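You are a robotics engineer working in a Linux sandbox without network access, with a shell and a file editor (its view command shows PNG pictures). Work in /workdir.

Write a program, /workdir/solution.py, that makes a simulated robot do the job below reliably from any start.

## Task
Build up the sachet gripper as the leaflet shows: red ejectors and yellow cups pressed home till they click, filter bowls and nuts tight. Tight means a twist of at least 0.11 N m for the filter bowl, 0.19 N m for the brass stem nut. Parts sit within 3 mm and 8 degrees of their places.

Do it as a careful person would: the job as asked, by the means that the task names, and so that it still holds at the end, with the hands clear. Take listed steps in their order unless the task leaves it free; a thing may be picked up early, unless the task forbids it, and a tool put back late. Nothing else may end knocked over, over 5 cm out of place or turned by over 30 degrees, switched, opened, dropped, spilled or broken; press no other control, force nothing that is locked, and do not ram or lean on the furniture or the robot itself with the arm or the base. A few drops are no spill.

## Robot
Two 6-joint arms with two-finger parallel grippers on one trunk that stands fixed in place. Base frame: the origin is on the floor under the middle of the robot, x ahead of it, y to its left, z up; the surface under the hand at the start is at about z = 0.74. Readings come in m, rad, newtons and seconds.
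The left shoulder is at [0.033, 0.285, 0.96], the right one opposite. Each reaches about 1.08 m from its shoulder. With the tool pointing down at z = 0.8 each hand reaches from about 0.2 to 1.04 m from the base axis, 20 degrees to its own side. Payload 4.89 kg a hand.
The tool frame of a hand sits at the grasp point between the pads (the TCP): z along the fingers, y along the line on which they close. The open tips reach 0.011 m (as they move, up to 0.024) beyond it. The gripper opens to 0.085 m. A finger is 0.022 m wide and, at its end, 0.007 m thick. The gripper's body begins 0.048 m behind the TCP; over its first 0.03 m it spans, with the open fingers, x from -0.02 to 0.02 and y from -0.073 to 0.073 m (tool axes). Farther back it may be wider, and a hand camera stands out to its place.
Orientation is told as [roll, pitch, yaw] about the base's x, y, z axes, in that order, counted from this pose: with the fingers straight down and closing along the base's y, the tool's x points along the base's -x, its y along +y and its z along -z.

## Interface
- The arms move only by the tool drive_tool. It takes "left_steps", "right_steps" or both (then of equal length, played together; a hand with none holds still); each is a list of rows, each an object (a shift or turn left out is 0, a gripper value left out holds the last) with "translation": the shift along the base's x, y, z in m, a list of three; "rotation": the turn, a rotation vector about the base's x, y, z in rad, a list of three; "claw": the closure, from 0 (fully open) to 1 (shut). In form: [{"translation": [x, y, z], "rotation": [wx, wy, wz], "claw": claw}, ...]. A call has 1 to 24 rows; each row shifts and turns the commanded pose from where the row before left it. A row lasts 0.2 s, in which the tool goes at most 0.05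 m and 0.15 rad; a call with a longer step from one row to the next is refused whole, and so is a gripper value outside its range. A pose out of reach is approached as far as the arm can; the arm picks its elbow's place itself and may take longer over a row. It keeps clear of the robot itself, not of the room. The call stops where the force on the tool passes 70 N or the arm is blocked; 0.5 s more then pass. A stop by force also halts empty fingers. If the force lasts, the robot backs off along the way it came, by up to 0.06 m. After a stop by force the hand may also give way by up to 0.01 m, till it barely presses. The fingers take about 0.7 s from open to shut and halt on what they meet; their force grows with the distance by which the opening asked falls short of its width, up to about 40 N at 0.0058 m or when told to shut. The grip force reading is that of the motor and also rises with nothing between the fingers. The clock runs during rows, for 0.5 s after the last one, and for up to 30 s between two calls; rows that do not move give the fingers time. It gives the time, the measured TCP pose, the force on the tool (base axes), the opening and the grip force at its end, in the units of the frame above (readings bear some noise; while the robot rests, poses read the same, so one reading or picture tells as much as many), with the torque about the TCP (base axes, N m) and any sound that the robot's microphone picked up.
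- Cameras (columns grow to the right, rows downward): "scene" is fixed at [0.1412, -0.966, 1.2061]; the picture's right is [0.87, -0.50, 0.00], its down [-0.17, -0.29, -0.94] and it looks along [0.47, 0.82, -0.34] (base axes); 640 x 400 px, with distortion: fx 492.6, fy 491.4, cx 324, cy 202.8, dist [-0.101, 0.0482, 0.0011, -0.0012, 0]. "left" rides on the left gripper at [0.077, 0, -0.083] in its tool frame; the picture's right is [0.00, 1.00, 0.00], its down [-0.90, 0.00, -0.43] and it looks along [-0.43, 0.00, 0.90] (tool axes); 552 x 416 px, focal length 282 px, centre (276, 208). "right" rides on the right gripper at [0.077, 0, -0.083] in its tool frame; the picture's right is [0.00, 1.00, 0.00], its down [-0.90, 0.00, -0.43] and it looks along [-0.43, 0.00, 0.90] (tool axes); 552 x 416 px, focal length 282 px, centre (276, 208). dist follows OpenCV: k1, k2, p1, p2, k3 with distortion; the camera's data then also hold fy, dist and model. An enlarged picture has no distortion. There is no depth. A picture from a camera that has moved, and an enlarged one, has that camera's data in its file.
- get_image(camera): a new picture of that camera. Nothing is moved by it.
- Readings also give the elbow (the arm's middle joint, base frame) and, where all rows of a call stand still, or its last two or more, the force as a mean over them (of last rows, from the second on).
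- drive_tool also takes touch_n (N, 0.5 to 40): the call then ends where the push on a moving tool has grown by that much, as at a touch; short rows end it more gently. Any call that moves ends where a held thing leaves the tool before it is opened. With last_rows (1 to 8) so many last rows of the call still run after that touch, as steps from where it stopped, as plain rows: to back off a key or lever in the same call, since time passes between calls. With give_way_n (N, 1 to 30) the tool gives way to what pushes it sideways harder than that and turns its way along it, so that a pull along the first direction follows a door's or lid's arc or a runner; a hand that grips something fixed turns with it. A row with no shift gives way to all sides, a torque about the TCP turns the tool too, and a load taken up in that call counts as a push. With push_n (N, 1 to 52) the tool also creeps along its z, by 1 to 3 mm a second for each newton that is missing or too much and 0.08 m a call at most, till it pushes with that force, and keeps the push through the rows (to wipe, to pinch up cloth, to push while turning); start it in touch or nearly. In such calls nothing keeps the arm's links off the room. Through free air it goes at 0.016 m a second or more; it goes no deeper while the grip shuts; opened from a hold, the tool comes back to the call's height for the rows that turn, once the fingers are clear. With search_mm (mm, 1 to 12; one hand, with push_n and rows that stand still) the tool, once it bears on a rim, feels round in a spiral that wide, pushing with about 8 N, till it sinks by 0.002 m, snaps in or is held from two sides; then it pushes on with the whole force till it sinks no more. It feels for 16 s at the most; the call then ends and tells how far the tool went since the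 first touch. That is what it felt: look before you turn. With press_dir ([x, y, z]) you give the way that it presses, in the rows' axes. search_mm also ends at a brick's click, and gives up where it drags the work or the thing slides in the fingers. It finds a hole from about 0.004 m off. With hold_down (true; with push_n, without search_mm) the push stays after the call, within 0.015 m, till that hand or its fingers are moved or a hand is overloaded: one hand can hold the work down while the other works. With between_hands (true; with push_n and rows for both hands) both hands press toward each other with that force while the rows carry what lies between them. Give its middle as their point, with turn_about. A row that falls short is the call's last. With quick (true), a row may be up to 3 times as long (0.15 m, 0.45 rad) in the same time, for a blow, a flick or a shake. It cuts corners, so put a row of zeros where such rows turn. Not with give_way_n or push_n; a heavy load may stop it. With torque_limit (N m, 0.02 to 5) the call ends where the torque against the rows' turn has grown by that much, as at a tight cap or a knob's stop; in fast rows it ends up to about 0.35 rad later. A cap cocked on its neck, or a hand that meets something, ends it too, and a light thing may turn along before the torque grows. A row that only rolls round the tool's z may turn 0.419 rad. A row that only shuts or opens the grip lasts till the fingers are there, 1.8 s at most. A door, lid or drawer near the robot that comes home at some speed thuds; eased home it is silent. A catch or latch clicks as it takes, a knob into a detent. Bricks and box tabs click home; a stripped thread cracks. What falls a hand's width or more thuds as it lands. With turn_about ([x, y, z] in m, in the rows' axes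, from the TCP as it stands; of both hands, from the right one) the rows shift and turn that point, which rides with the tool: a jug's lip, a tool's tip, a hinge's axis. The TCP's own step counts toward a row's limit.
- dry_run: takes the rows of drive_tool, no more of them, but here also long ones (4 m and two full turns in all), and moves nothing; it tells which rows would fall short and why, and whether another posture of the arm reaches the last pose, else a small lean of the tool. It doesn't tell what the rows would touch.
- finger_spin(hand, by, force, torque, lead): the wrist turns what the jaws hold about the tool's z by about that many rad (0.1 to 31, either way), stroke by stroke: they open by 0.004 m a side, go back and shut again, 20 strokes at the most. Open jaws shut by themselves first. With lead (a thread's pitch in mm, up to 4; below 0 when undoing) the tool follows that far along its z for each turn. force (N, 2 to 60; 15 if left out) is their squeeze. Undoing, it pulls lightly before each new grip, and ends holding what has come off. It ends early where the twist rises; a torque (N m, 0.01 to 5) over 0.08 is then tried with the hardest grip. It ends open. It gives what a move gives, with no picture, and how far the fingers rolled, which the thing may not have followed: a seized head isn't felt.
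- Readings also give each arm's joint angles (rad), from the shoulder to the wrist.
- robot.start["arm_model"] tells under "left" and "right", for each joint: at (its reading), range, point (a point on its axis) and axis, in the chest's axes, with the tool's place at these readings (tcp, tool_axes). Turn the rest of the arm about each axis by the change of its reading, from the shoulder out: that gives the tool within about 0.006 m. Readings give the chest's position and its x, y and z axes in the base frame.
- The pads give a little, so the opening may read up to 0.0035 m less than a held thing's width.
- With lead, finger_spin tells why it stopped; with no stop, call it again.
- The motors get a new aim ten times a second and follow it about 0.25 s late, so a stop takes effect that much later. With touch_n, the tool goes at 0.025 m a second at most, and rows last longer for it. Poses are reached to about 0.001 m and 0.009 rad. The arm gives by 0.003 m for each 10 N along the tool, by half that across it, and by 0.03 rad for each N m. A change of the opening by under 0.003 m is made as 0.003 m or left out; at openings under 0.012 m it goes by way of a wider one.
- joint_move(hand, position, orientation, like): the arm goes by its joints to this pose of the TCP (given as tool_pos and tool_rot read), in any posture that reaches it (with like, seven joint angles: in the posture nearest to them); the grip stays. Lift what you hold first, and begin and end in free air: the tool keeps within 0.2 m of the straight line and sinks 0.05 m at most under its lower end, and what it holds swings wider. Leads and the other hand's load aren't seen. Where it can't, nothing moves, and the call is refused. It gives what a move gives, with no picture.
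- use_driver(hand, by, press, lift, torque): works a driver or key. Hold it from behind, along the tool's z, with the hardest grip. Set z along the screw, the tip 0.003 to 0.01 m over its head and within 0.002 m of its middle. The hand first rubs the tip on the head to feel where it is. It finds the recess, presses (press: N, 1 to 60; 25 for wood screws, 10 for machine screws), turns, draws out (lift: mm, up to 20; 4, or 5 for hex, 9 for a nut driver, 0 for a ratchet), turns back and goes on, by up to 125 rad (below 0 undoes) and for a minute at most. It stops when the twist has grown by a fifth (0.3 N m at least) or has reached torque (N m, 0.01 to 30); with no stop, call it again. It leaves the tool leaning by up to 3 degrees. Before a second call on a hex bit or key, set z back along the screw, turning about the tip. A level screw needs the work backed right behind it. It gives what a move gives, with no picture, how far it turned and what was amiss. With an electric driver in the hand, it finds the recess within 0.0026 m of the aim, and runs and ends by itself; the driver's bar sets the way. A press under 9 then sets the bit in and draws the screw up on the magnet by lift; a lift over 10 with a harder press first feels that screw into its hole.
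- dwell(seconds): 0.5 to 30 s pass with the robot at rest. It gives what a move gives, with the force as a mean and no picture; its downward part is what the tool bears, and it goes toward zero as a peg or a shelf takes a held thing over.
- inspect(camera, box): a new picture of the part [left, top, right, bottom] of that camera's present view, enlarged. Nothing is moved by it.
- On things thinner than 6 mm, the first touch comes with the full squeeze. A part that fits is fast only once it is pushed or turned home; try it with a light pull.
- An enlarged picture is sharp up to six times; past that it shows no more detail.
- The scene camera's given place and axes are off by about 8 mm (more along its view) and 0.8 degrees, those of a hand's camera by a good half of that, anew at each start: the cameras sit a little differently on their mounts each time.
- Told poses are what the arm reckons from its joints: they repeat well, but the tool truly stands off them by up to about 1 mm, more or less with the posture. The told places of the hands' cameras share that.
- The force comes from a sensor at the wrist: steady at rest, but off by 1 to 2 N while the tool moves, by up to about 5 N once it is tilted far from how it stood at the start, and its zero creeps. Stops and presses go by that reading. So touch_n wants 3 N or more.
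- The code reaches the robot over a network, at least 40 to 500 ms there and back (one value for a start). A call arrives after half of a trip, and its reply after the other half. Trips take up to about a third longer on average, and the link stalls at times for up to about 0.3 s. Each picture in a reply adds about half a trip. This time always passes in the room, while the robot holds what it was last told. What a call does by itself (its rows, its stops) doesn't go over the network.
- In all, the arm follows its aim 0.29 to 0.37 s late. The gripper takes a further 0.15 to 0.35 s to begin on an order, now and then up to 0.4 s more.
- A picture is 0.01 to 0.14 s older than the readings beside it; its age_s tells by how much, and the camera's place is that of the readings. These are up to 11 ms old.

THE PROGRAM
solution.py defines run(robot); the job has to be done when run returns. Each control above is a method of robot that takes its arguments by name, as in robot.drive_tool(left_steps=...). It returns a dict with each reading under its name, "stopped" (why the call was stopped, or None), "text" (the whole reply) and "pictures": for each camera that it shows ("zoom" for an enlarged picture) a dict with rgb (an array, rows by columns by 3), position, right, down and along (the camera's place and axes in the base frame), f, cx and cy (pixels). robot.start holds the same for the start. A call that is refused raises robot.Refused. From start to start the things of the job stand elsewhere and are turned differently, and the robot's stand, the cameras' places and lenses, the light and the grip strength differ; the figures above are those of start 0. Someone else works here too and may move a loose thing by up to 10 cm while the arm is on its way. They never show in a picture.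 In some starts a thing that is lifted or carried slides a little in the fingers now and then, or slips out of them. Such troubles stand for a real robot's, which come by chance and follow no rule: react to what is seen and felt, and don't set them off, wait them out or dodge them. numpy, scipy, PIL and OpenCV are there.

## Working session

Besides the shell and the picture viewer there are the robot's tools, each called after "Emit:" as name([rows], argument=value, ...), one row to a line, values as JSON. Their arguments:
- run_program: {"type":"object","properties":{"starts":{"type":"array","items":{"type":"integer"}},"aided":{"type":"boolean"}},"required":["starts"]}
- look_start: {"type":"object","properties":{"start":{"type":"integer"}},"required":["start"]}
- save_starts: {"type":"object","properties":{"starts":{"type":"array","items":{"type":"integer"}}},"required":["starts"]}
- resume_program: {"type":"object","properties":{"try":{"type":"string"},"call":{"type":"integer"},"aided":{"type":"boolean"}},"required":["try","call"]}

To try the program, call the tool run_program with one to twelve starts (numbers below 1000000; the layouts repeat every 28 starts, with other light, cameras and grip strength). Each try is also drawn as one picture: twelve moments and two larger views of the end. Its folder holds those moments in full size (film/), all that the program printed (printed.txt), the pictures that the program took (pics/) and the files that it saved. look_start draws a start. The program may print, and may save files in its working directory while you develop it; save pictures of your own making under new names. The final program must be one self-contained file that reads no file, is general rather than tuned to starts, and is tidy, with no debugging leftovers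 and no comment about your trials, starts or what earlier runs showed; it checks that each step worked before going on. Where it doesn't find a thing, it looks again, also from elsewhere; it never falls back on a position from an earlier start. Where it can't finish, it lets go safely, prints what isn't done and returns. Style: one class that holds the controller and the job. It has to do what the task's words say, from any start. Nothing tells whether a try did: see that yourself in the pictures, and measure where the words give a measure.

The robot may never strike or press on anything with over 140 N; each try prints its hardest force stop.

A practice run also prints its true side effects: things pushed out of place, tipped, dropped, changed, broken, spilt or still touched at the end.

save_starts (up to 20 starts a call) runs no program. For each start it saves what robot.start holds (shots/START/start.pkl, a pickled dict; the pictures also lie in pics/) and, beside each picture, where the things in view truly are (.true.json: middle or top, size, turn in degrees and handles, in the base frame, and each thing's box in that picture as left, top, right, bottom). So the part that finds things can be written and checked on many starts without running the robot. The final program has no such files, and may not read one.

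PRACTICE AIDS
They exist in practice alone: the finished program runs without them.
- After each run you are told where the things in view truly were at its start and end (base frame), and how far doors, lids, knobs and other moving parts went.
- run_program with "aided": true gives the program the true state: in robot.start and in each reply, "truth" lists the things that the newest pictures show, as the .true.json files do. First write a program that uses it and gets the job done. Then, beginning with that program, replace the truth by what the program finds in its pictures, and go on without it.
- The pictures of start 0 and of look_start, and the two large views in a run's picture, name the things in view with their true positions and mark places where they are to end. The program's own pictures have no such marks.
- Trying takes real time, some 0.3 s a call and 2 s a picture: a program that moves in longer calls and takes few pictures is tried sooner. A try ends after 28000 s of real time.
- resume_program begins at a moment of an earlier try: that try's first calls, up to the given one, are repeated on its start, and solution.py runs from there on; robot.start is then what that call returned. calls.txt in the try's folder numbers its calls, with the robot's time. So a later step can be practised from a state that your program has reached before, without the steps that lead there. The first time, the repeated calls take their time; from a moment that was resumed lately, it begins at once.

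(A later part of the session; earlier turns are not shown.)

View /tmp/vw.png

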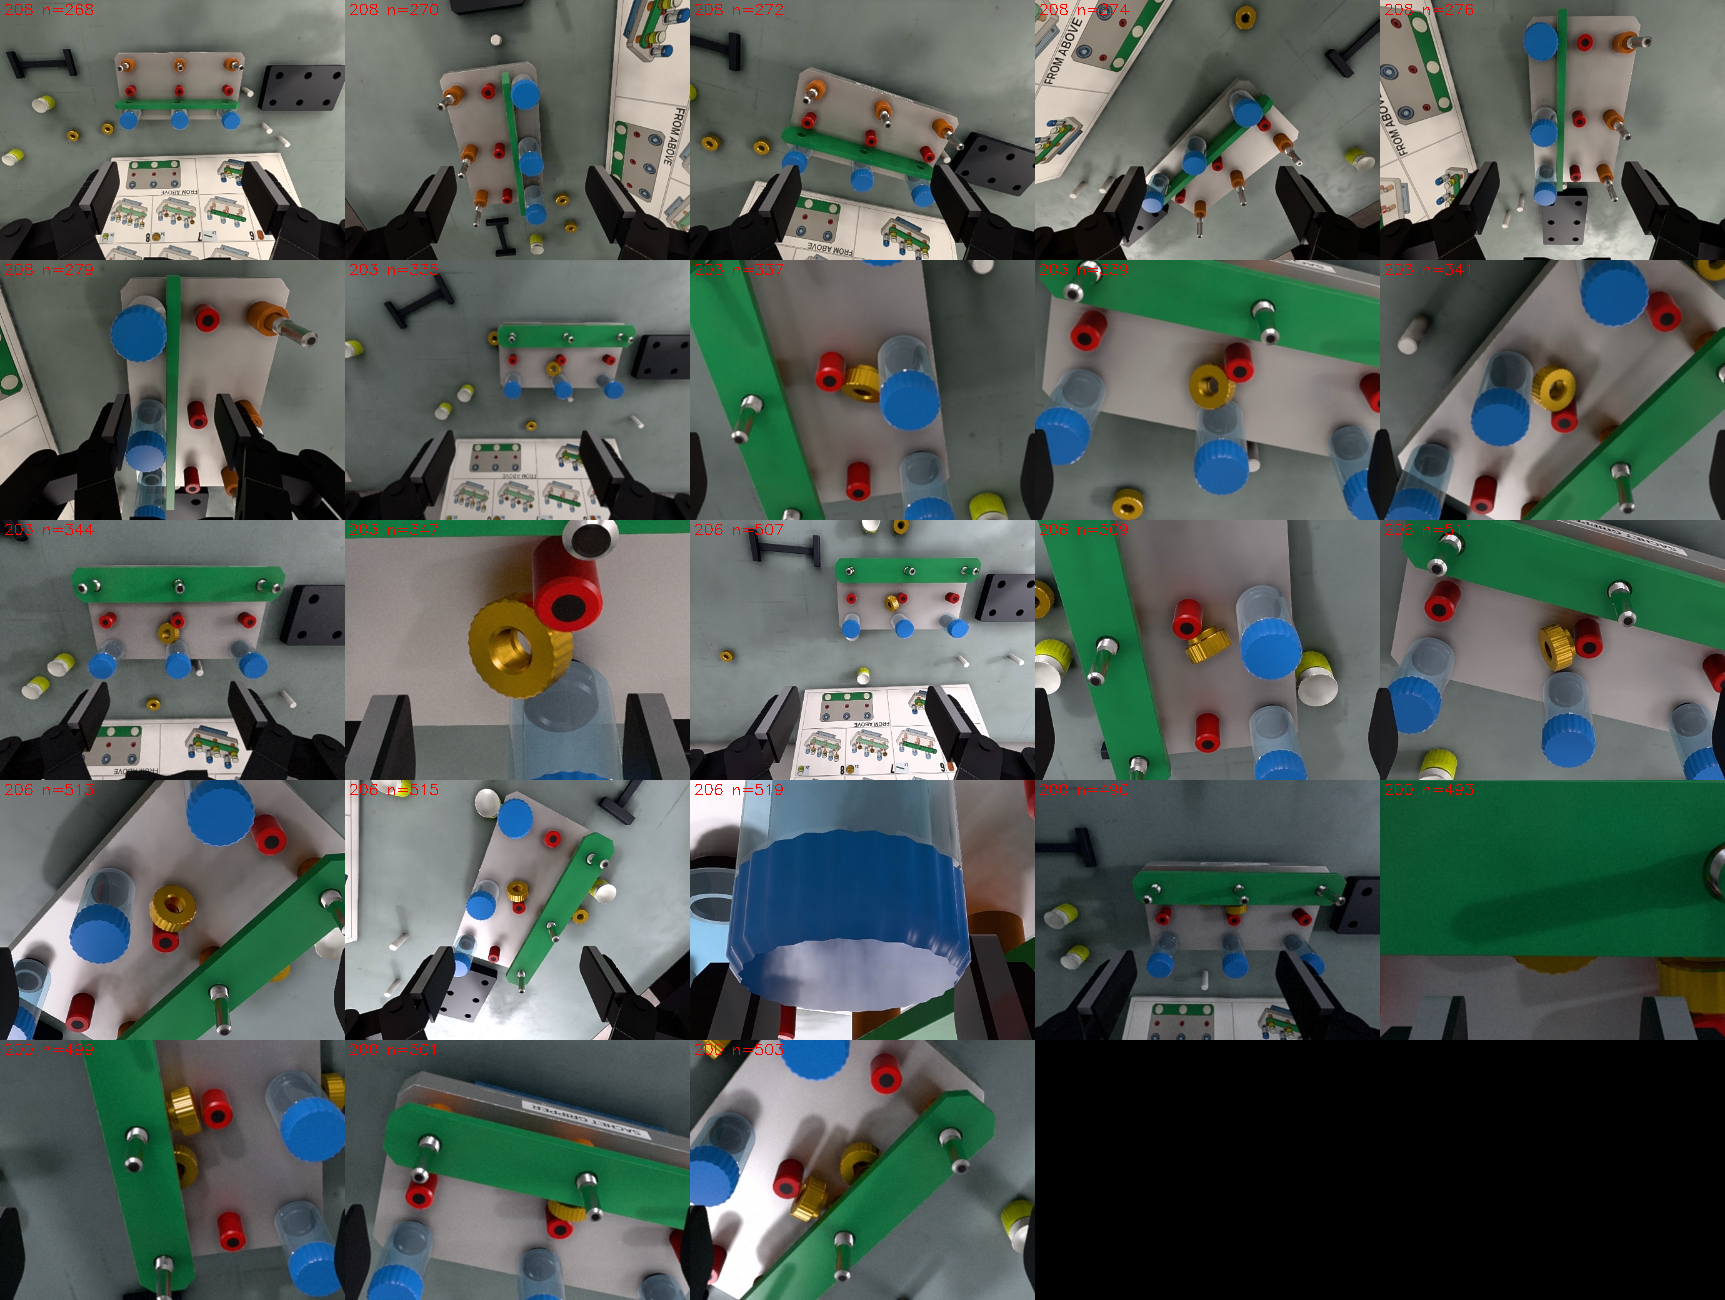

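```bash
cd /workdir; ls; wc -l src/*; cat fin.py; cat mk.sh
```

```text
__pycache__
ba0.py
c0.npy
cases.py
dev.py
ed.py
endview.py
events.py
fin.py
final_v1.py
final_v2.py
lg.sh
lg2.sh
lg3.sh
lib.py
mk.sh
mkcases.py
mont.py
off.py
pics
probe_read.py
runs
rv.py
seq.py
shots
slides.py
solution.py
src
src_v1
src_v2
src_v3
src_v4
src_v5_final1
src_v6_shove
src_v7_final2
start0
t1.py
t10.py
t11.py
t12.py
t13.py
t14.py
t15.py
t16.py
t17.py
t18.py
t19.py
t2.py
t20.py
t21.py
t22.py
t23.py
t24.py
t25.py
t26.py
t27.py
t28.py
t29.py
t3.py
t30.py
t31.py
t32.py
t4.py
t5.py
t6.py
t7.py
t8.py
t9.py
truth.py
vw.py
x_case.py
x_deck.py
x_drag.py
x_drop.py
x_inj.py
x_stat.py
x_survey.py
x_survey1.py
x_tq.py
  178 src/a_head.py
  128 src/b_motion.py
  218 src/c_vision.py
   90 src/d_block.py
  196 src/e_parts.py
  211 src/e_stray.py
  338 src/f_plan.py
  433 src/g_job.py
 1792 total
import glob,ast,re,sys
src=''.join(open(f).read() for f in sorted(glob.glob('/workdir/src/*.py')))
src=''.join(l for l in src.splitlines(True) if 'self.trace(' not in l)
open(sys.argv[1] if len(sys.argv)>1 else '/workdir/solution.py','w').write(src)
t=ast.parse(src)
names=[n.id for n in ast.walk(t) if isinstance(n,ast.Name) and isinstance(n.ctx,ast.Load)]
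attrs=[n.attr for n in ast.walk(t) if isinstance(n,ast.Attribute) and isinstance(n.ctx,ast.Load)]
for n in t.body:
    if isinstance(n,(ast.Import,ast.ImportFrom)):
        for a in n.names:
            if (a.asname or a.name) not in names: print('unused import',a.name)
    if isinstance(n,ast.Assign):
        for x in ast.walk(n.targets[0]):
            if isinstance(x,ast.Name) and x.id not in names: print('unused const',x.id)
for f in ast.walk(t):
    if isinstance(f,ast.FunctionDef):
        if f.name not in attrs+names+['run','__init__']: print('unused def',f.name)
        loads={n.id for n in ast.walk(f) if isinstance(n,ast.Name) and isinstance(n.ctx,ast.Load)}
        stores={n.id for n in ast.walk(f) if isinstance(n,ast.Name) and isinstance(n.ctx,ast.Store)}|{a.arg for a in f.args.args}
        for v in stores-loads-{'_'}: print('unused var',f.name,v)
    if isinstance(f,ast.Call) and getattr(f.func,'id','')=='SimpleNamespace':
        for k in f.keywords:
            if k.arg not in attrs: print('unused field',k.arg)
    if isinstance(f,ast.Attribute) and isinstance(f.ctx,ast.Store) and f.attr not in attrs: print('unused attr',f.attr)
for i,l in enumerate(src.split('\n'),1):
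    if len(l)>100: print('long',i,len(l),l.strip()[:60])
print(src.count('\n'),'lines')
#!/bin/bash
cd /workdir; cat src/*.py dev.py $1 > solution.py; python3 -m py_compile solution.py && date
```

```bash
cd /workdir; cat src/a_head.py src/b_motion.py
```

```text
"""Builds up the sachet gripper with two arms and their hand cameras.

The order is the leaflet's: ejectors, filter elements, filter bowls, spacer
sleeves, backing plate, stem nuts, cups.  A part that has fallen, or that can
only be taken with a leaning hand, is first stood on a free spot of the bench.
Lengths are in m, angles in rad.
"""
from collections import Counter, namedtuple
from contextlib import suppress
from functools import lru_cache
from itertools import permutations, product
from types import SimpleNamespace

import cv2
import numpy as np
from scipy import ndimage
from scipy.optimize import least_squares, minimize
from scipy.spatial import ConvexHull, KDTree
from scipy.spatial.transform import Rotation

BENCH = 0.74
BENCH_TINT = np.array([0.9, 1.0, 0.97], np.float32)
CELL = 0.004                            # the map of the bench
CELLS = np.stack(np.meshgrid(np.arange(0.1, 1.04, CELL), np.arange(-0.9, 0.7, CELL)), -1)
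DECK = BENCH + 0.055                    # top of the manifold block
PITCH, ROW = 0.085, 0.042               # between stations, between rows
MARKS = np.array([(x, k * PITCH, z) for k in (-1, 0, 1)        # bosses and holes
                  for x, z in ((ROW, 0.005), (0, -0.0005))])
PLATE_REST = 0.012                      # height of the rests on which the plate waits

CLEAR = DECK + 0.09                     # what travels stays above this height
HOVER = CLEAR + 0.03
OPEN, PAD = 0.085, 0.011                # widest gap, half a finger's width
REACH = (0.27, 0.86)                    # easy range from an arm's first axis
LENS = np.array([0.077, 0.0, -0.083])   # the hand camera in the tool frame, and its axes
LENS_AXES = np.array([[0, -0.9028, -0.43], [1, 0, 0], [0, -0.43, 0.9028]])
WRIST = 2.85                            # roll used to either side
LEAN = (-0.58, 0.99)                    # the tool's pitch, camera low and high: a quarter turn
PITCHES = (0.0, -0.2, 0.2, -0.4, 0.4, 0.7, *LEAN)
CRAMPED = 20                            # the cost from which the hand may brush something
DOWN = np.diag([-1.0, 1.0, -1.0])
UP = np.array([0.0, 0.0, 1.0])
SIDE = {"left": 1.0, "right": -1.0}
HUES = {"red": (2, 17), "orange": (26, 10), "brass": (45, 10), "yellow": (67, 17),
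        "green": (146, 17), "blue": (210, 17)}                 # middle and width, in degrees

# A thing is a stack of layers, the most telling first.  With a (half) length it is a
# slab and its radius is half its width.
# grip: the fingertips above its foot; row: where it goes on the block;
# entry, rest, seat: its foot above the deck where it meets its counterpart, where it
# stops under a light push, and when it is home;
# lead: of its thread; torque: the twist, in N m, from which it counts as tight.
Layer = namedtuple("Layer", "colour radius low high")
Kind = namedtuple("Kind", "name radius height layers length grip row entry rest seat lead torque",
                  defaults=[0.0] * 8)
BLOCK = Kind("block", 0.06, 0.022, (), 0.11)
PEDESTAL = Kind("pedestal", 0.035, 0.033, (), 0.055)
FLANGE = Kind("flange", 0.05, 0.006, (), 0.072)
BOSS = Kind("boss", 0.01, 0.01, ())
STEM = Kind("stem", 0.005, 0.06, (Layer("white", 0.005, 0, 0.06),))
EJECTOR = Kind("ejector", 0.008, 0.036,
               (Layer("red", 0.008, 0.016, 0.036), Layer("brass", 0.0055, 0, 0.016)),
               grip=0.021, row=0, entry=0.0, rest=-0.004, seat=-0.016)
FILTER = Kind("filter element", 0.006, 0.036, (Layer("white", 0.006, 0, 0.036),),
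              grip=0.018, row=1, entry=0.01, rest=0.0, seat=0.0)
BOWL = Kind("filter bowl", 0.0145, 0.05,
            (Layer("blue", 0.0145, 0.038, 0.05), Layer("clear", 0.014, 0, 0.038)),
            grip=0.033, row=1, entry=0.036, rest=0.006, seat=0.0, lead=0.002, torque=0.11)
SLEEVE = Kind("spacer sleeve", 0.01, 0.022, (Layer("orange", 0.01, 0, 0.022),),
              grip=0.006, row=-1, entry=0.06, rest=0.0, seat=0.0)
PLATE = Kind("backing plate", 0.017, 0.008, (Layer("green", 0.017, 0, 0.008),), 0.108,
             grip=0.0, row=-1, entry=0.06, rest=0.022, seat=0.022)
NUT = Kind("stem nut", 0.013, 0.014,
           (Layer("brass", 0.013, 0.003, 0.014), Layer("brass", 0.009, 0, 0.003)),
           grip=0.0045, row=-1, entry=0.06, rest=0.039, seat=0.03, lead=0.0015, torque=0.19)
CUP = Kind("cup", 0.014, 0.03,
           (Layer("yellow", 0.014, 0, 0.018), Layer("white", 0.0125, 0.018, 0.03)),
           grip=0.004, row=-1, entry=0.06, rest=0.058, seat=0.046)
STEPS = (EJECTOR, FILTER, BOWL, SLEEVE, PLATE, NUT, CUP)


class SachetGripperJob:
    """The controller and the job."""

    class GiveUp(Exception):
        """The job cannot be finished."""

    class Dropped(Exception):
        """The load has left the fingers."""

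    def __init__(self, robot):
        self.robot = robot
        self.state = dict(robot.start)
        chest = np.array(robot.start["chest position"])
        self.pivot = {hand: chest + robot.start["arm_model"][hand]["point"][0] for hand in SIDE}
        self.mount = {hand: np.zeros(7) for hand in SIDE}   # shift, turn, focal error
        self.pitch = {hand: 0.0 for hand in SIDE}
        self.tint = {}
        self.sites = {}         # hand -> the block's x, y, yaw as that hand sees it
        self.leaflet = np.zeros((0, 2))                     # points along its foot
        self.bare = np.zeros(CELLS.shape[:2], bool)         # where the bench has been seen
        self.loose = []
        self.done = []          # (kind, station)
        self.misses = Counter()     # (hand, kind, station) -> failed tries
        self.active = None
        self.load = None

    # ---------------------------------------------------------------- geometry

    @staticmethod
    def turn(yaw, pitch=0.0):
        """The rotation that pitches about y and then yaws about z."""
        cy, sy, cp, sp = np.cos(yaw), np.sin(yaw), np.cos(pitch), np.sin(pitch)
        return np.array([[cy * cp, -sy, cy * sp], [sy * cp, cy, sy * sp], [-sp, 0, cp]])

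    @staticmethod
    def wrap(angle, period=2 * np.pi):
        return (angle + period / 2) % period - period / 2

    @staticmethod
    def prism(radius, low, high, length=0.0):
        """The corners of a cylinder or, given a length, of a slab with cut corners."""
        if length:
            rim = [(i * x, j * y) for x, y in ((length - 0.008, radius), (length, radius - 0.008))
                   for i in (1, -1) for j in (1, -1)]
        else:
            angle = np.linspace(0, 2 * np.pi, 40, endpoint=False)
            rim = radius * np.c_[np.cos(angle), np.sin(angle)]
        return np.vstack([np.c_[rim, np.full(len(rim), level)] for level in (low, high)])

    @staticmethod
    def thing(kind, foot, axes=np.eye(3), doubt=False):
        """doubt: how it lies is not known yet; tried: failed grasps; drawn: ways it was dragged."""
        return SimpleNamespace(kind=kind, foot=np.array(foot, float), axes=axes, doubt=doubt,
                               examined=False, sure=0.0, worth=0.0, tried=[], drawn=[])

    def body(self, thing):
        kind = thing.kind
        return self.prism(kind.radius, 0, kind.height, kind.length) @ thing.axes.T + thing.foot

    @staticmethod
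    def middle(thing):
        return thing.foot + thing.axes[:, 2] * thing.kind.height / 2

    @staticmethod
    def upright(thing):
        return thing.axes[2, 2] > 0.999

    def site(self, hand):
        return self.sites.get(hand, next(iter(self.sites.values())))

    def on_block(self, site, points):
        """Block coordinates (origin on the deck's middle) to base coordinates."""
        return np.asarray(points) @ self.turn(site[2]).T + [site[0], site[1], DECK]

    def in_block(self, site, points):
        return (np.asarray(points)[..., :2] - site[:2]) @ self.turn(site[2])[:2, :2]

    def block_distance(self, hand, points):
        outside = np.abs(self.in_block(self.site(hand), points)) - [BLOCK.radius, BLOCK.length]
        return np.linalg.norm(np.maximum(outside, 0), axis=-1)

    def mounted(self, hand, kind, place):
        site = self.site(hand)
        return self.thing(kind, self.on_block(site, place), self.turn(site[2] + np.pi / 2))

    def station(self, hand, kind, index):
        """A part as it is to end."""
        return self.mounted(hand, kind, [kind.row * ROW, index * PITCH, kind.seat])

    def fixtures(self, hand):
        """The block first, then what it stands on and all that is fitted to it."""
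        places = [(BLOCK, [0, 0, -BLOCK.height])]
        places += [(kind, [0, 0, BENCH - DECK]) for kind in (PEDESTAL, FLANGE)]
        places += [(kind, [x, index * PITCH, 0])
                   for kind, x in ((STEM, -ROW), (BOSS, ROW)) for index in (-1, 0, 1)]
        return ([self.mounted(hand, *place) for place in places]
                + [self.station(hand, *entry) for entry in self.done])

    # ------------------------------------------------------------------ motion

    def tcp(self, hand):
        return np.array(self.state[hand + "_tool_pos"], float)

    def axes(self, hand):
        return Rotation.from_euler("xyz", self.state[hand + "_tool_rot"]).as_matrix() @ DOWN

    def gap(self, hand):
        return self.state[hand + "_finger_gap"]

    def twist(self, hand):
        return self.state[hand + "_moment"][2]

    @staticmethod
    def tip(gap):
        """How far the fingertips reach beyond the TCP; they swing on an arc."""
        return np.sqrt(0.0575 ** 2 - (gap / 2 - 0.0055) ** 2) - 0.033

    def heading(self, hand, point, pitch=0.0, yaw=0.0):
        """The tool's yaw at that point with the wrist in the middle of its range."""
        dx, dy, _ = point + 0.242 * self.turn(yaw, pitch)[:, 2] - self.pivot[hand]
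        return np.arctan2(dy, dx) + SIDE[hand] * np.arcsin(min(0.134 / np.hypot(dx, dy), 1))

    def yaw(self, hand):
        """The tool's yaw, counted on past half a turn as the wrist is wound."""
        joints = self.state[hand + "_joint angles"]
        wound = SIDE[hand] * (joints[6] - joints[0])
        return wound + self.wrap(self.state[hand + "_tool_rot"][2] - wound)

    def wrist(self, hand, point, pitch=0.0, yaw=0.0):
        """Where the forearm ends at that pose; None if the arm cannot take it with ease."""
        back = self.turn(yaw, pitch)[:, 2]
        ahead, aside, _ = self.turn(self.heading(hand, point, pitch, yaw)).T
        link = np.cross(aside, back)
        wrist = point + 0.242 * back - 0.1 * link / np.linalg.norm(link)
        out, up = (wrist - self.pivot[hand]) @ ahead, wrist[2] - self.pivot[hand][2]
        free = wrist[2] > BENCH + 0.12 and (pitch == 0 or wrist[0] > 0.24)    # of bench and trunk
        return wrist if free and out > 0.13 and np.hypot(out, up) < 0.803 else None

    def within_reach(self, hand, point):
        """The nearest point for looking that is easy to reach and short of the leaflet."""
        point = np.array(point, float)
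        beside = np.abs(self.leaflet[:, 1] - point[1]) < 0.08
        point[0] = min(point[0], self.leaflet[beside, 0].min(initial=9) - 0.02)
        arm = (point - self.pivot[hand]) * [1, 1, 0]
        length = np.linalg.norm(arm)
        return point + arm * (np.clip(length, *REACH) / length - 1)

    def nearer_hand(self, point):
        return min(SIDE, key=lambda hand: np.linalg.norm(point - self.pivot[hand])
                   + 0.15 * (hand != self.active))

    def drive(self, hand, rows, **options):
        """Plays rows, watching the load; returns why they were stopped, or None."""
        for first in range(0, len(rows), 24):
            reply = self.robot.drive_tool(**{hand + "_steps": rows[first:first + 24]}, **options)
            self.state.update(reply)
            if self.load is not None and self.load.hand == hand:
                self.load.clicked |= "snap" in reply["text"]
                if self.gap(hand) < self.load.width - 0.003:
                    raise self.Dropped
            if reply["stopped"]:
                break
        return reply["stopped"]

    @staticmethod
    def claw(gap):
        return {"claw": float(np.clip(1 - gap / OPEN, 0, 1))}

    def move(self, hand, *points, yaw=None, pitch=None, gap=None, step=0.048, **options):
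        """Straight lines through the points; the tool turns on the last of them."""
        at, axes = self.tcp(hand), self.axes(hand)
        begin = np.array([self.yaw(hand), self.state[hand + "_tool_rot"][1]])
        self.pitch[hand] = self.pitch[hand] if pitch is None else pitch
        swing = np.array([begin[0] if yaw is None else yaw, self.pitch[hand]]) - begin
        rows = []
        for number, point in enumerate(points, 1):
            last = number == len(points)
            count = int(max(1, np.ceil(np.linalg.norm(point - at) / step),
                            last * np.ceil(np.linalg.norm(swing) / 0.135)))
            for k in range(1, count + 1):
                aim = self.turn(*(begin + last * swing * k / count)) @ DOWN
                rows.append({"translation": ((point - at) / count).tolist(),
                             "rotation": Rotation.from_matrix(aim @ axes.T).as_rotvec().tolist()})
                axes = aim
            rows += [] if last else [{}]
            at = np.asarray(point, float)
        if gap is not None:
            rows[-count].update(self.claw(gap))
        return self.drive(hand, rows, **options)

    def roll(self, hand, angle, step, before=(), **options):
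        count = int(np.ceil(abs(angle) / step))
        return self.drive(hand, [*before] + [{"rotation": [0, 0, angle / count]}] * count,
                          **options)

    def travel(self, hand, point, yaw=None, pitch=0.0, gap=None):
        """Goes to a point over the top of everything; True if the tool got there.

        The other arm makes way first.  A strong lean is taken up and given up on the spot.
        """
        if self.active not in (None, hand):
            self.park(self.active)
        self.active = hand
        point = np.asarray(point, float)
        yaw = self.yaw(hand) if yaw is None else yaw
        middle = self.heading(hand, point, pitch, yaw)
        yaw = np.clip(yaw, middle - WRIST, middle + WRIST)
        level = min(point[2], HOVER + 0.035)
        if self.tcp(hand)[2] < level - 0.012:
            self.move(hand, np.r_[self.tcp(hand)[:2], level])
        if abs(self.pitch[hand]) > 0.45:
            self.move(hand, self.tcp(hand), pitch=0.0)
        if abs(pitch) > 0.45:
            self.move(hand, point, yaw=yaw, pitch=0.0, gap=gap)
        for _ in range(2):
            self.move(hand, point, yaw=yaw, pitch=pitch, gap=gap)
            askew = Rotation.from_matrix(self.axes(hand).T @ self.turn(yaw, pitch) @ DOWN)
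            if np.linalg.norm(self.tcp(hand) - point) < 0.006 and askew.magnitude() < 0.04:
                return True
        return False

    def park(self, hand):
        self.active = hand
        self.travel(hand, [0.4, 0.6 * SIDE[hand], 1.05], 0.8 * SIDE[hand])
        self.active = None
```

```bash
cd /workdir; cat src/f_plan.py
```

```text
    # ------------------------------------------------------------ room to grasp

    @staticmethod
    @lru_cache
    def surface(kind):
        """Points all over a kind of thing, about its foot."""
        half = np.array([kind.length or kind.radius, kind.radius, kind.height / 2])
        grid = np.array(list(product(*(np.linspace(-1, 1, 2 * int(size / 0.006) + 3)
                                       for size in half))))
        grid = grid[np.abs(grid).max(1) == 1]
        if not kind.length:
            grid[:, :2] *= (np.abs(grid[:, :2]).max(1) / (np.hypot(*grid.T[:2]) + 1e-9))[:, None]
        return (grid + UP) * half

    def shell(self, *things):
        return np.vstack([np.zeros((0, 3))] + [self.surface(thing.kind) @ thing.axes.T + thing.foot
                                               for thing in things])

    def floor(self, part):
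        """The level under which the fingers must not reach for a part."""
        return BENCH if part.kind is PLATE else max(self.body(part)[:, 2].min(), BENCH)

    def obstacles(self, hand, part):
        """Points round a part: on what is known to be there, and on what may be."""
        block, *things = self.fixtures(hand) + [other for other in self.loose if other is not part]
        known = np.vstack([self.shell(*(thing for thing in things if not thing.doubt))] + [
            np.insert(self.leaflet + [0.3 * rise, 0], 2, BENCH + rise, 1)
            for rise in np.arange(0, 0.22, 0.01)])
        unknown = np.vstack([self.shell(*(thing for thing in things if thing.doubt)),
                             np.insert(CELLS[::2, ::2][~self.bare[::2, ::2]], 2, BENCH + 0.015, 1)])
        rim = ConvexHull(self.body(part)[:, :2]).equations
        known, unknown = (points[(points[:, :2] @ rim[:, :2].T + rim[:, 2]).max(1) > margin]
                          for points, margin in ((known, 0.001), (unknown, 0.005)))
        roofs = self.shell(block, *(self.station(hand, PLATE, 0),) * ((PLATE, 0) in self.done))
        return [points[(np.linalg.norm(points - part.foot, axis=1) < 0.35)
                       & (points[:, 2] > self.floor(part) + 0.001)]
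                for points in (np.vstack([known, roofs]), unknown)]

    @staticmethod
    def clearance(points, tips, axes, gap):
        """The least distance from the points to the hand, as it comes in along its own z."""
        half = gap / 2
        boxes = np.array([  # x from, x to, y to either side, from this far behind the tips on
            (-PAD, PAD, half + 0.009, 0.0), (-PAD, PAD, half + 0.016, 0.015),
            (-0.014, 0.014, half + 0.033, 0.034), (-0.02, 0.02, half + 0.02, 0.038),
            (-0.02, 0.02, 0.073, 0.06), (-0.039, 0.039, 0.045, 0.09), (0.04, 0.105, 0.02, 0.087),
            (-0.065, 0.065, 0.065, 0.17)])
        local = (points[points[:, 2] > tips[2] - PAD * abs(axes[2, 0]) - 0.004] - tips) @ axes
        x, y, z = local[(np.abs(local - [0.02, 0, -0.2]) < [0.1, 0.088, 0.215]).all(1)].T[..., None]
        out = np.stack([np.maximum(boxes[:, 0] - x, x - boxes[:, 1]), np.abs(y) - boxes[:, 2],
                        boxes[:, 3] + z])
        apart = np.where((out > 0).any(0), np.linalg.norm(np.maximum(out, 0), axis=0), out.max(0))
        return apart.min(initial=1.0)

    def crowding(self, obstacles, tips, axes, gap, wrist):
        """The cost of having little room: high if the hand may brush something, infinite if hit."""
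        known, unknown = (self.clearance(points, tips, axes, gap) for points in obstacles)
        if known < -0.004 or np.sum((obstacles[0] - wrist) ** 2, 1).min(initial=1) < 0.075 ** 2:
            return np.inf
        return 15 * (known < 0) + sum(
            weight * (150 * max(0.012 - room, 0) + 1500 * max(0.004 - room, 0))
            for weight, room in ((1, known), (0.5, max(unknown, -0.004))))

    def posture(self, hand, points, pitch, yaw):
        """That yaw as the wrist takes it, and the wrist's place, at the first of the points.

        None if the arm cannot hold the tool so at all of them.
        """
        middle = self.heading(hand, points[0], pitch, yaw)
        roll = self.wrap(yaw - middle)
        if abs(roll) > WRIST - 0.6 * pitch ** 2:
            return None
        wrists = [self.wrist(hand, point, pitch, yaw) for point in points]
        return None if any(wrist is None for wrist in wrists) else (middle + roll, wrists[0])

    def serves(self, hand, kind, point):
        """Whether that hand can bring a part down there, pointing straight down."""
        return self.wrist(hand, np.r_[point[:2], CLEAR + kind.grip + self.tip(0)]) is not None

    # ------------------------------------------------------------ ways to grasp

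    def squared(self, part):
        """A part as the fingers are to hold it: a plate that has rolled, without that roll."""
        if part.kind is not PLATE:
            return part
        x, y, z = part.axes[:, 0]
        axes = self.turn(np.arctan2(y, x), -np.arcsin(z))
        return self.thing(PLATE, self.middle(part) - axes[:, 2] * PLATE.height / 2, axes)

    def sides(self, part):
        """The ways to close on a part: tool yaws, its tilt as seen from them, where, and a cost.

        The tilt is None for closing on its two ends.
        """
        kind, axis, middle = part.kind, self.squared(part).axes[:, 2], self.middle(part)
        lengthwise = np.arctan2(*part.axes[1::-1, 0 if kind is PLATE else 2])
        if kind is not PLATE and abs(axis[2]) > 0.995:
            yield np.arange(36) * np.pi / 18, np.pi * (axis[2] < 0), middle, 0
            return
        for yaw in (lengthwise, lengthwise + np.pi):
            tilt = np.arctan2(axis @ self.turn(yaw)[:, 0], axis[2])
            for shift in (0, 0.02, -0.02, 0.035, -0.035, 0.06, -0.06) if kind is PLATE else (0,):
                yield [yaw], tilt, middle + shift * part.axes[:, 0], 30 * abs(shift)
        if kind is not PLATE and abs(axis[2]) < 0.25:
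            yield lengthwise + np.array([0.5, -0.5]) * np.pi, None, middle, 1

    def outcome(self, kind, tilt, pitch):
        """The best rest to which the hand can turn a part: work left, pitch, middle's height."""
        if tilt is None:
            return 8, 0.0, kind.radius
        rests = [(3, 0, kind.height / 2),
                 (3 if len(kind.layers) == 1 else 13, np.pi, kind.height / 2)]
        rests += [(8, side * np.pi / 2, kind.radius) for side in (1, -1) if kind is not PLATE]
        leans = [(work, pitch + self.wrap(aim - tilt), rise) for work, aim, rise in rests]
        return min(((work, np.clip(lean, *LEAN), rise) for work, lean, rise in leans
                    if LEAN[0] - 0.08 < lean < LEAN[1] + 0.08), default=(np.inf, 0.0, 0.0))

    def holds(self, kind, tilt, pitch, rise):
        """Where the fingertips may be, from the middle of a part that is so high off its floor.

        Gives the cost, the tips in tool axes, and the pitch for putting the part down again,
        which is None if it can be fitted as it is held.
        """
        if pitch == 0 and tilt is not None and abs(tilt) < 0.03:
            yield 0, min(kind.height / 2 - kind.grip, rise - 0.0015) * UP, None
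        work, lean, next_rise = self.outcome(kind, tilt, pitch)
        wide = [layer for layer in kind.layers if layer.radius > kind.radius - 0.0006]
        if tilt is None:
            across = along = np.zeros(1)
            offsets, caps = np.arange(-10, 11) * 0.002, (0.008, 0.001, -0.001, -0.003)
        else:
            spine = np.arange(wide[-1].low, wide[0].high, 0.0005) - kind.height / 2
            across, along = np.outer([-np.sin(tilt - pitch), -np.cos(tilt - pitch)], spine)
            offsets, caps = np.arange(-6, 7) * 0.004, (0.008, 0.001)
        for offset in across.mean() + offsets:
            deepest = min((height - 0.0015 + offset * np.sin(angle) - PAD * abs(np.sin(angle)))
                          / np.cos(angle) for angle, height in ((pitch, rise), (lean, next_rise)))
            for depth in {min(deepest, along.mean() + cap) for cap in caps}:
                if tilt is None:    # the pads need some of the ends, or else some of the axis
                    short = np.array([abs(offset) - PAD, -depth])
                    contact = kind.layers[-1].radius - max(
                        short.max(), np.hypot(*short) if short.min() > 0 else -1)
                else:
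                    contact = 0.0005 * np.sum((np.abs(across - offset) < PAD - 0.001)
                                              & (along < depth - 0.001))
                if contact >= 0.0035:
                    yield (work + 2 * abs(pitch) + 150 * max(0.012 - contact, 0)
                           + 30 * abs(offset - across.mean()), np.array([offset, 0, depth]), lean)

    def plan_grasp(self, hand, part, limit=np.inf):
        """The best way, if any costs less than limit, for that hand to take a part."""
        kind, best = part.kind, None
        obstacles, floor = self.obstacles(hand, part), self.floor(part)
        ways = [(cost + extra, yaws, pitch, centre, offset, lean,
                 2 * kind.radius if tilt is not None else kind.height)
                for yaws, tilt, centre, extra in self.sides(part) for pitch in PITCHES
                for cost, offset, lean in self.holds(kind, tilt, pitch, centre[2] - floor)]
        for base, yaws, pitch, centre, offset, lean, width in sorted(ways, key=lambda way: way[0]):
            for yaw in yaws if base < limit else ():
                axes = self.turn(yaw, pitch) @ DOWN
                tips = centre + axes @ offset
                tcp = tips - self.tip(width) * axes[:, 2]
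                back = (max(0.035, (DECK + PAD - tips[2]) / np.cos(pitch)) if pitch
                        else self.body(part)[:, 2].max() + 0.012 - tips[2])
                ready = tcp - back * axes[:, 2]
                posture = self.posture(hand, (tcp, ready, np.r_[ready[:2], HOVER]), pitch, yaw)
                if posture is None:
                    continue
                yaw, wrist = posture
                sight = centre - 0.04 * self.turn(yaw)[:, 0]
                handicap = (base + 0.15 * abs(yaw - self.yaw(hand))
                            + 1.5 * (centre[2] < DECK and self.block_distance(hand, sight) < 0.012)
                            + 5 * sum(abs(self.wrap(yaw - old.yaw)) + abs(pitch - old.pitch) < 0.5
                                      for old in part.tried))
                for play, extra in ((0.018, 0), (0.009, 0.7), (0.005, 4)):
                    if handicap + extra >= limit:
                        break
                    gap = width + play
                    crowding = self.crowding(obstacles, tips, axes, gap, wrist)
                    cost = handicap + extra + crowding
                    if cost < limit:
                        limit, best = cost, SimpleNamespace(
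                            cost=cost, yaw=yaw, pitch=pitch, lean=lean, width=width, gap=gap,
                            offset=tcp - part.foot, ready=ready, cramped=crowding > CRAMPED)
        return best

    def plan_route(self, part, indices, limit=np.inf):
        """For each station: the cost, the hand and the grasp with which the part best begins."""
        routes = {index: (1e3, None, None) for index in indices}
        for hand in sorted(SIDE, key=lambda hand: np.linalg.norm(part.foot - self.pivot[hand])):
            grasp = self.plan_grasp(hand, part, limit)
            for index in indices if grasp else ():
                goal = self.station(hand, part.kind, index).foot
                cost = (grasp.cost + 0.5 * (hand != self.active) + np.linalg.norm(part.foot - goal)
                        + 4 * (grasp.lean is None and not self.serves(hand, part.kind, goal))
                        + 2 * self.misses[hand, part.kind, index])
                routes[index] = min(routes[index], (cost, hand, grasp), key=lambda route: route[0])
                limit = min(limit, max(route[0] for route in routes.values()))
        return routes

    def choose(self, parts, indices):
        """The next part, station, hand and grasp, such that the rest go as directly as they can.

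        What lies on the block is in the way, and goes first.
        """
        routes = [self.plan_route(part, indices) for part in parts]
        order = min(permutations(indices, len(parts)),
                    key=lambda order: sum(route[index][0] for route, index in zip(routes, order)))
        part, index, (_, hand, grasp) = min(
            ((part, index, route[index]) for part, index, route in zip(parts, order, routes)),
            key=lambda way: way[2][0] - 50 * (self.middle(way[0])[2] > DECK))
        return part, index, hand, grasp

    def is_easy(self, part):
        """Whether a hand has room to take the part."""
        grasps = (self.plan_grasp(hand, part, CRAMPED + 5) for hand in SIDE)
        return any(grasp and not grasp.cramped for grasp in grasps)

    def blocker(self, part):
        """A loose part, easy to take, that keeps the hands from another one; None if none does."""
        everything, found = self.loose, None
        apart = [np.linalg.norm(self.middle(other) - self.middle(part)) for other in everything]
        near = [everything[k] for k in np.argsort(apart) if 0 < apart[k] < 0.1]
        for other in [other for other in near if other.kind is not PLATE and self.is_easy(other)]:
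            self.forget(other)
            if self.is_easy(part):
                found = other
                break
        self.loose = everything
        return found

    def can_slide(self, hand, part, points, shift):
        """Whether a part can be shifted so without meeting the points or leaving its ground."""
        middle = self.middle(part)
        core = middle + 0.7 * (self.body(part) - middle)
        faces = ConvexHull(np.vstack([core, core + shift])).equations
        place = np.abs(self.in_block(self.site(hand), middle + shift))
        return ((points @ faces[:, :3].T + faces[:, 3]).max(1).min(initial=1) > 0
                and (np.all(place + 0.015 < [BLOCK.radius, BLOCK.length]) if middle[2] > DECK
                     else self.in_work_area(hand, core + shift).all()))

    def plan_drag(self, hand, part):
        """The best way, or None, to draw a part along by its top to where it has more room."""
        obstacles, best, limit = self.obstacles(hand, part), None, CRAMPED
        top = np.r_[self.middle(part)[:2], self.body(part)[:, 2].max()]
        near = KDTree(np.vstack([obstacles[0], np.zeros(3)])[:, :2])
        for angle, length in product(np.arange(16) * np.pi / 8, (0.01, 0.02, 0.03)):
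            way = self.turn(angle)[:, 0]
            gain = min(near.query((top + length * way)[:2])[0], 0.04) - near.query(top[:2])[0]
            if gain < 0.002 or not self.can_slide(hand, part, obstacles[0], length * way):
                continue
            for yaw, lead in product(np.arange(12) * np.pi / 6, (0, 0.004, 0.008)):
                base = 3 * part.drawn.count(angle) + 1000 * (lead - gain)
                tcp = top + lead * way + self.tip(0) * UP
                posture = base < limit and self.posture(hand, (tcp, np.r_[tcp[:2], HOVER]), 0, yaw)
                if posture:
                    cost = base + 0.15 * abs(posture[0] - self.yaw(hand)) + max(
                        self.crowding(obstacles, top + far * way, self.turn(yaw) @ DOWN, 0,
                                      posture[1]) for far in np.linspace(0, length, 3) + lead)
                    if cost < limit:
                        limit, best = cost, SimpleNamespace(
                            cost=cost, yaw=posture[0], tcp=tcp, angle=angle, shift=length * way)
        return best

    # ------------------------------------------------------------ ways to let go

    def plan_release(self, part, yaw, pitch, obstacles):
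        """The cost of leaving the load as that part lies, and the yaw as the wrist takes it."""
        load, axes = self.load, self.turn(yaw, pitch) @ DOWN
        tcp = part.foot - axes @ load.foot
        posture = self.posture(load.hand, (tcp, np.r_[tcp[:2], load.level]), pitch, yaw)
        if posture is None:
            return np.inf, None
        yaw, wrist = posture
        return 0.15 * abs(yaw - self.yaw(load.hand)) + self.crowding(
            obstacles, tcp + self.tip(load.width) * axes[:, 2], axes, load.width + 0.01, wrist), yaw

    def plan_fitting(self, goal):
        """The tool's yaw for fitting the load there; None if this hand has no way to."""
        obstacles = self.obstacles(self.load.hand, goal)
        yaws = (self.site(self.load.hand)[2] + np.array([0.5, -0.5]) * np.pi if goal.kind is PLATE
                else np.arange(24) * np.pi / 12)
        cost, yaw = min((self.plan_release(goal, yaw, 0.0, obstacles) for yaw in yaws),
                        key=lambda option: option[0])
        return yaw if cost < np.inf else None

    def laid(self, spot, yaw, pitch):
        """The load as it would lie on the bench at that spot, with the tool so turned."""
        axes = self.turn(yaw, pitch) @ DOWN @ self.load.axes
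        part = self.thing(self.load.kind, np.zeros(3), axes)
        part.foot = np.r_[spot - self.middle(part)[:2], BENCH - self.body(part)[:, 2].min()]
        return part

    def free_spots(self, index):
        """Empty places, with their cost, that a hand which serves that station can reach too."""
        hand, kind = self.load.hand, self.load.kind
        takers = [other for other in SIDE
                  if self.serves(other, kind, self.station(other, kind, index).foot)]
        spots = CELLS[::6, ::6][ndimage.binary_erosion(self.bare, iterations=7)[::6, ::6]]
        spots = spots[self.in_work_area(hand, spots) & (self.block_distance(hand, spots) > 0.05)]
        taken = np.vstack([self.shell(*self.fixtures(hand), *self.loose)[:, :2], self.leaflet])
        costs = (np.linalg.norm(spots - self.tcp(hand)[:2], axis=1)
                 + 15 * np.maximum(0.07 + kind.length / 2 - KDTree(taken).query(spots)[0], 0))
        return [(costs[k], spots[k]) for k in np.argsort(costs) if self.serves(hand, kind, spots[k])
                and any(self.serves(other, kind, spots[k]) for other in takers)]

    def plan_rest(self, index, pitch):
        """The load as it best waits on the bench for its next grasp, and the tool's yaw there."""
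        best = (np.inf, None, None)
        for tries, (handicap, spot) in enumerate(self.free_spots(index)[:60]):
            if best[0] < 100 and tries >= 8:
                break
            here = self.thing(BOSS, np.r_[spot, BENCH])
            obstacles = self.obstacles(self.load.hand, here)
            taken = KDTree(np.vstack([*obstacles, np.zeros(3)])[:, :2])
            for quarter in np.arange(16).reshape(4, 4) * np.pi / 8:
                parts = {yaw: self.laid(spot, yaw, pitch) for yaw in quarter}
                cost, yaw, part = min((
                    (*self.plan_release(part, yaw, pitch, obstacles), part)
                    for yaw, part in parts.items()
                    if taken.query(self.shell(part)[:, :2])[0].min() > 0.012),
                    key=lambda option: option[0], default=(np.inf, None, None))
                cost += handicap
                if cost < best[0]:
                    cost += self.plan_route(self.righted(part), [index], best[0] - cost)[index][0]
                    best = min(best, (cost, part, yaw), key=lambda rest: rest[0])
        if best[1] is None:
            raise self.GiveUp("there is no free place on the bench")
        return best[1:]

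    def righted(self, part):
        """A part that was put down, as it will come to rest."""
        kind, rise = part.kind, part.axes[2, 2]
        if rise > 0.9 or rise < -0.9 and len(kind.layers) == 1:
            return self.thing(kind, np.r_[self.middle(part)[:2], BENCH],
                              self.turn(np.arctan2(*part.axes[1::-1, 0])))
        return self.thing(kind, part.foot, part.axes, doubt=True)
```

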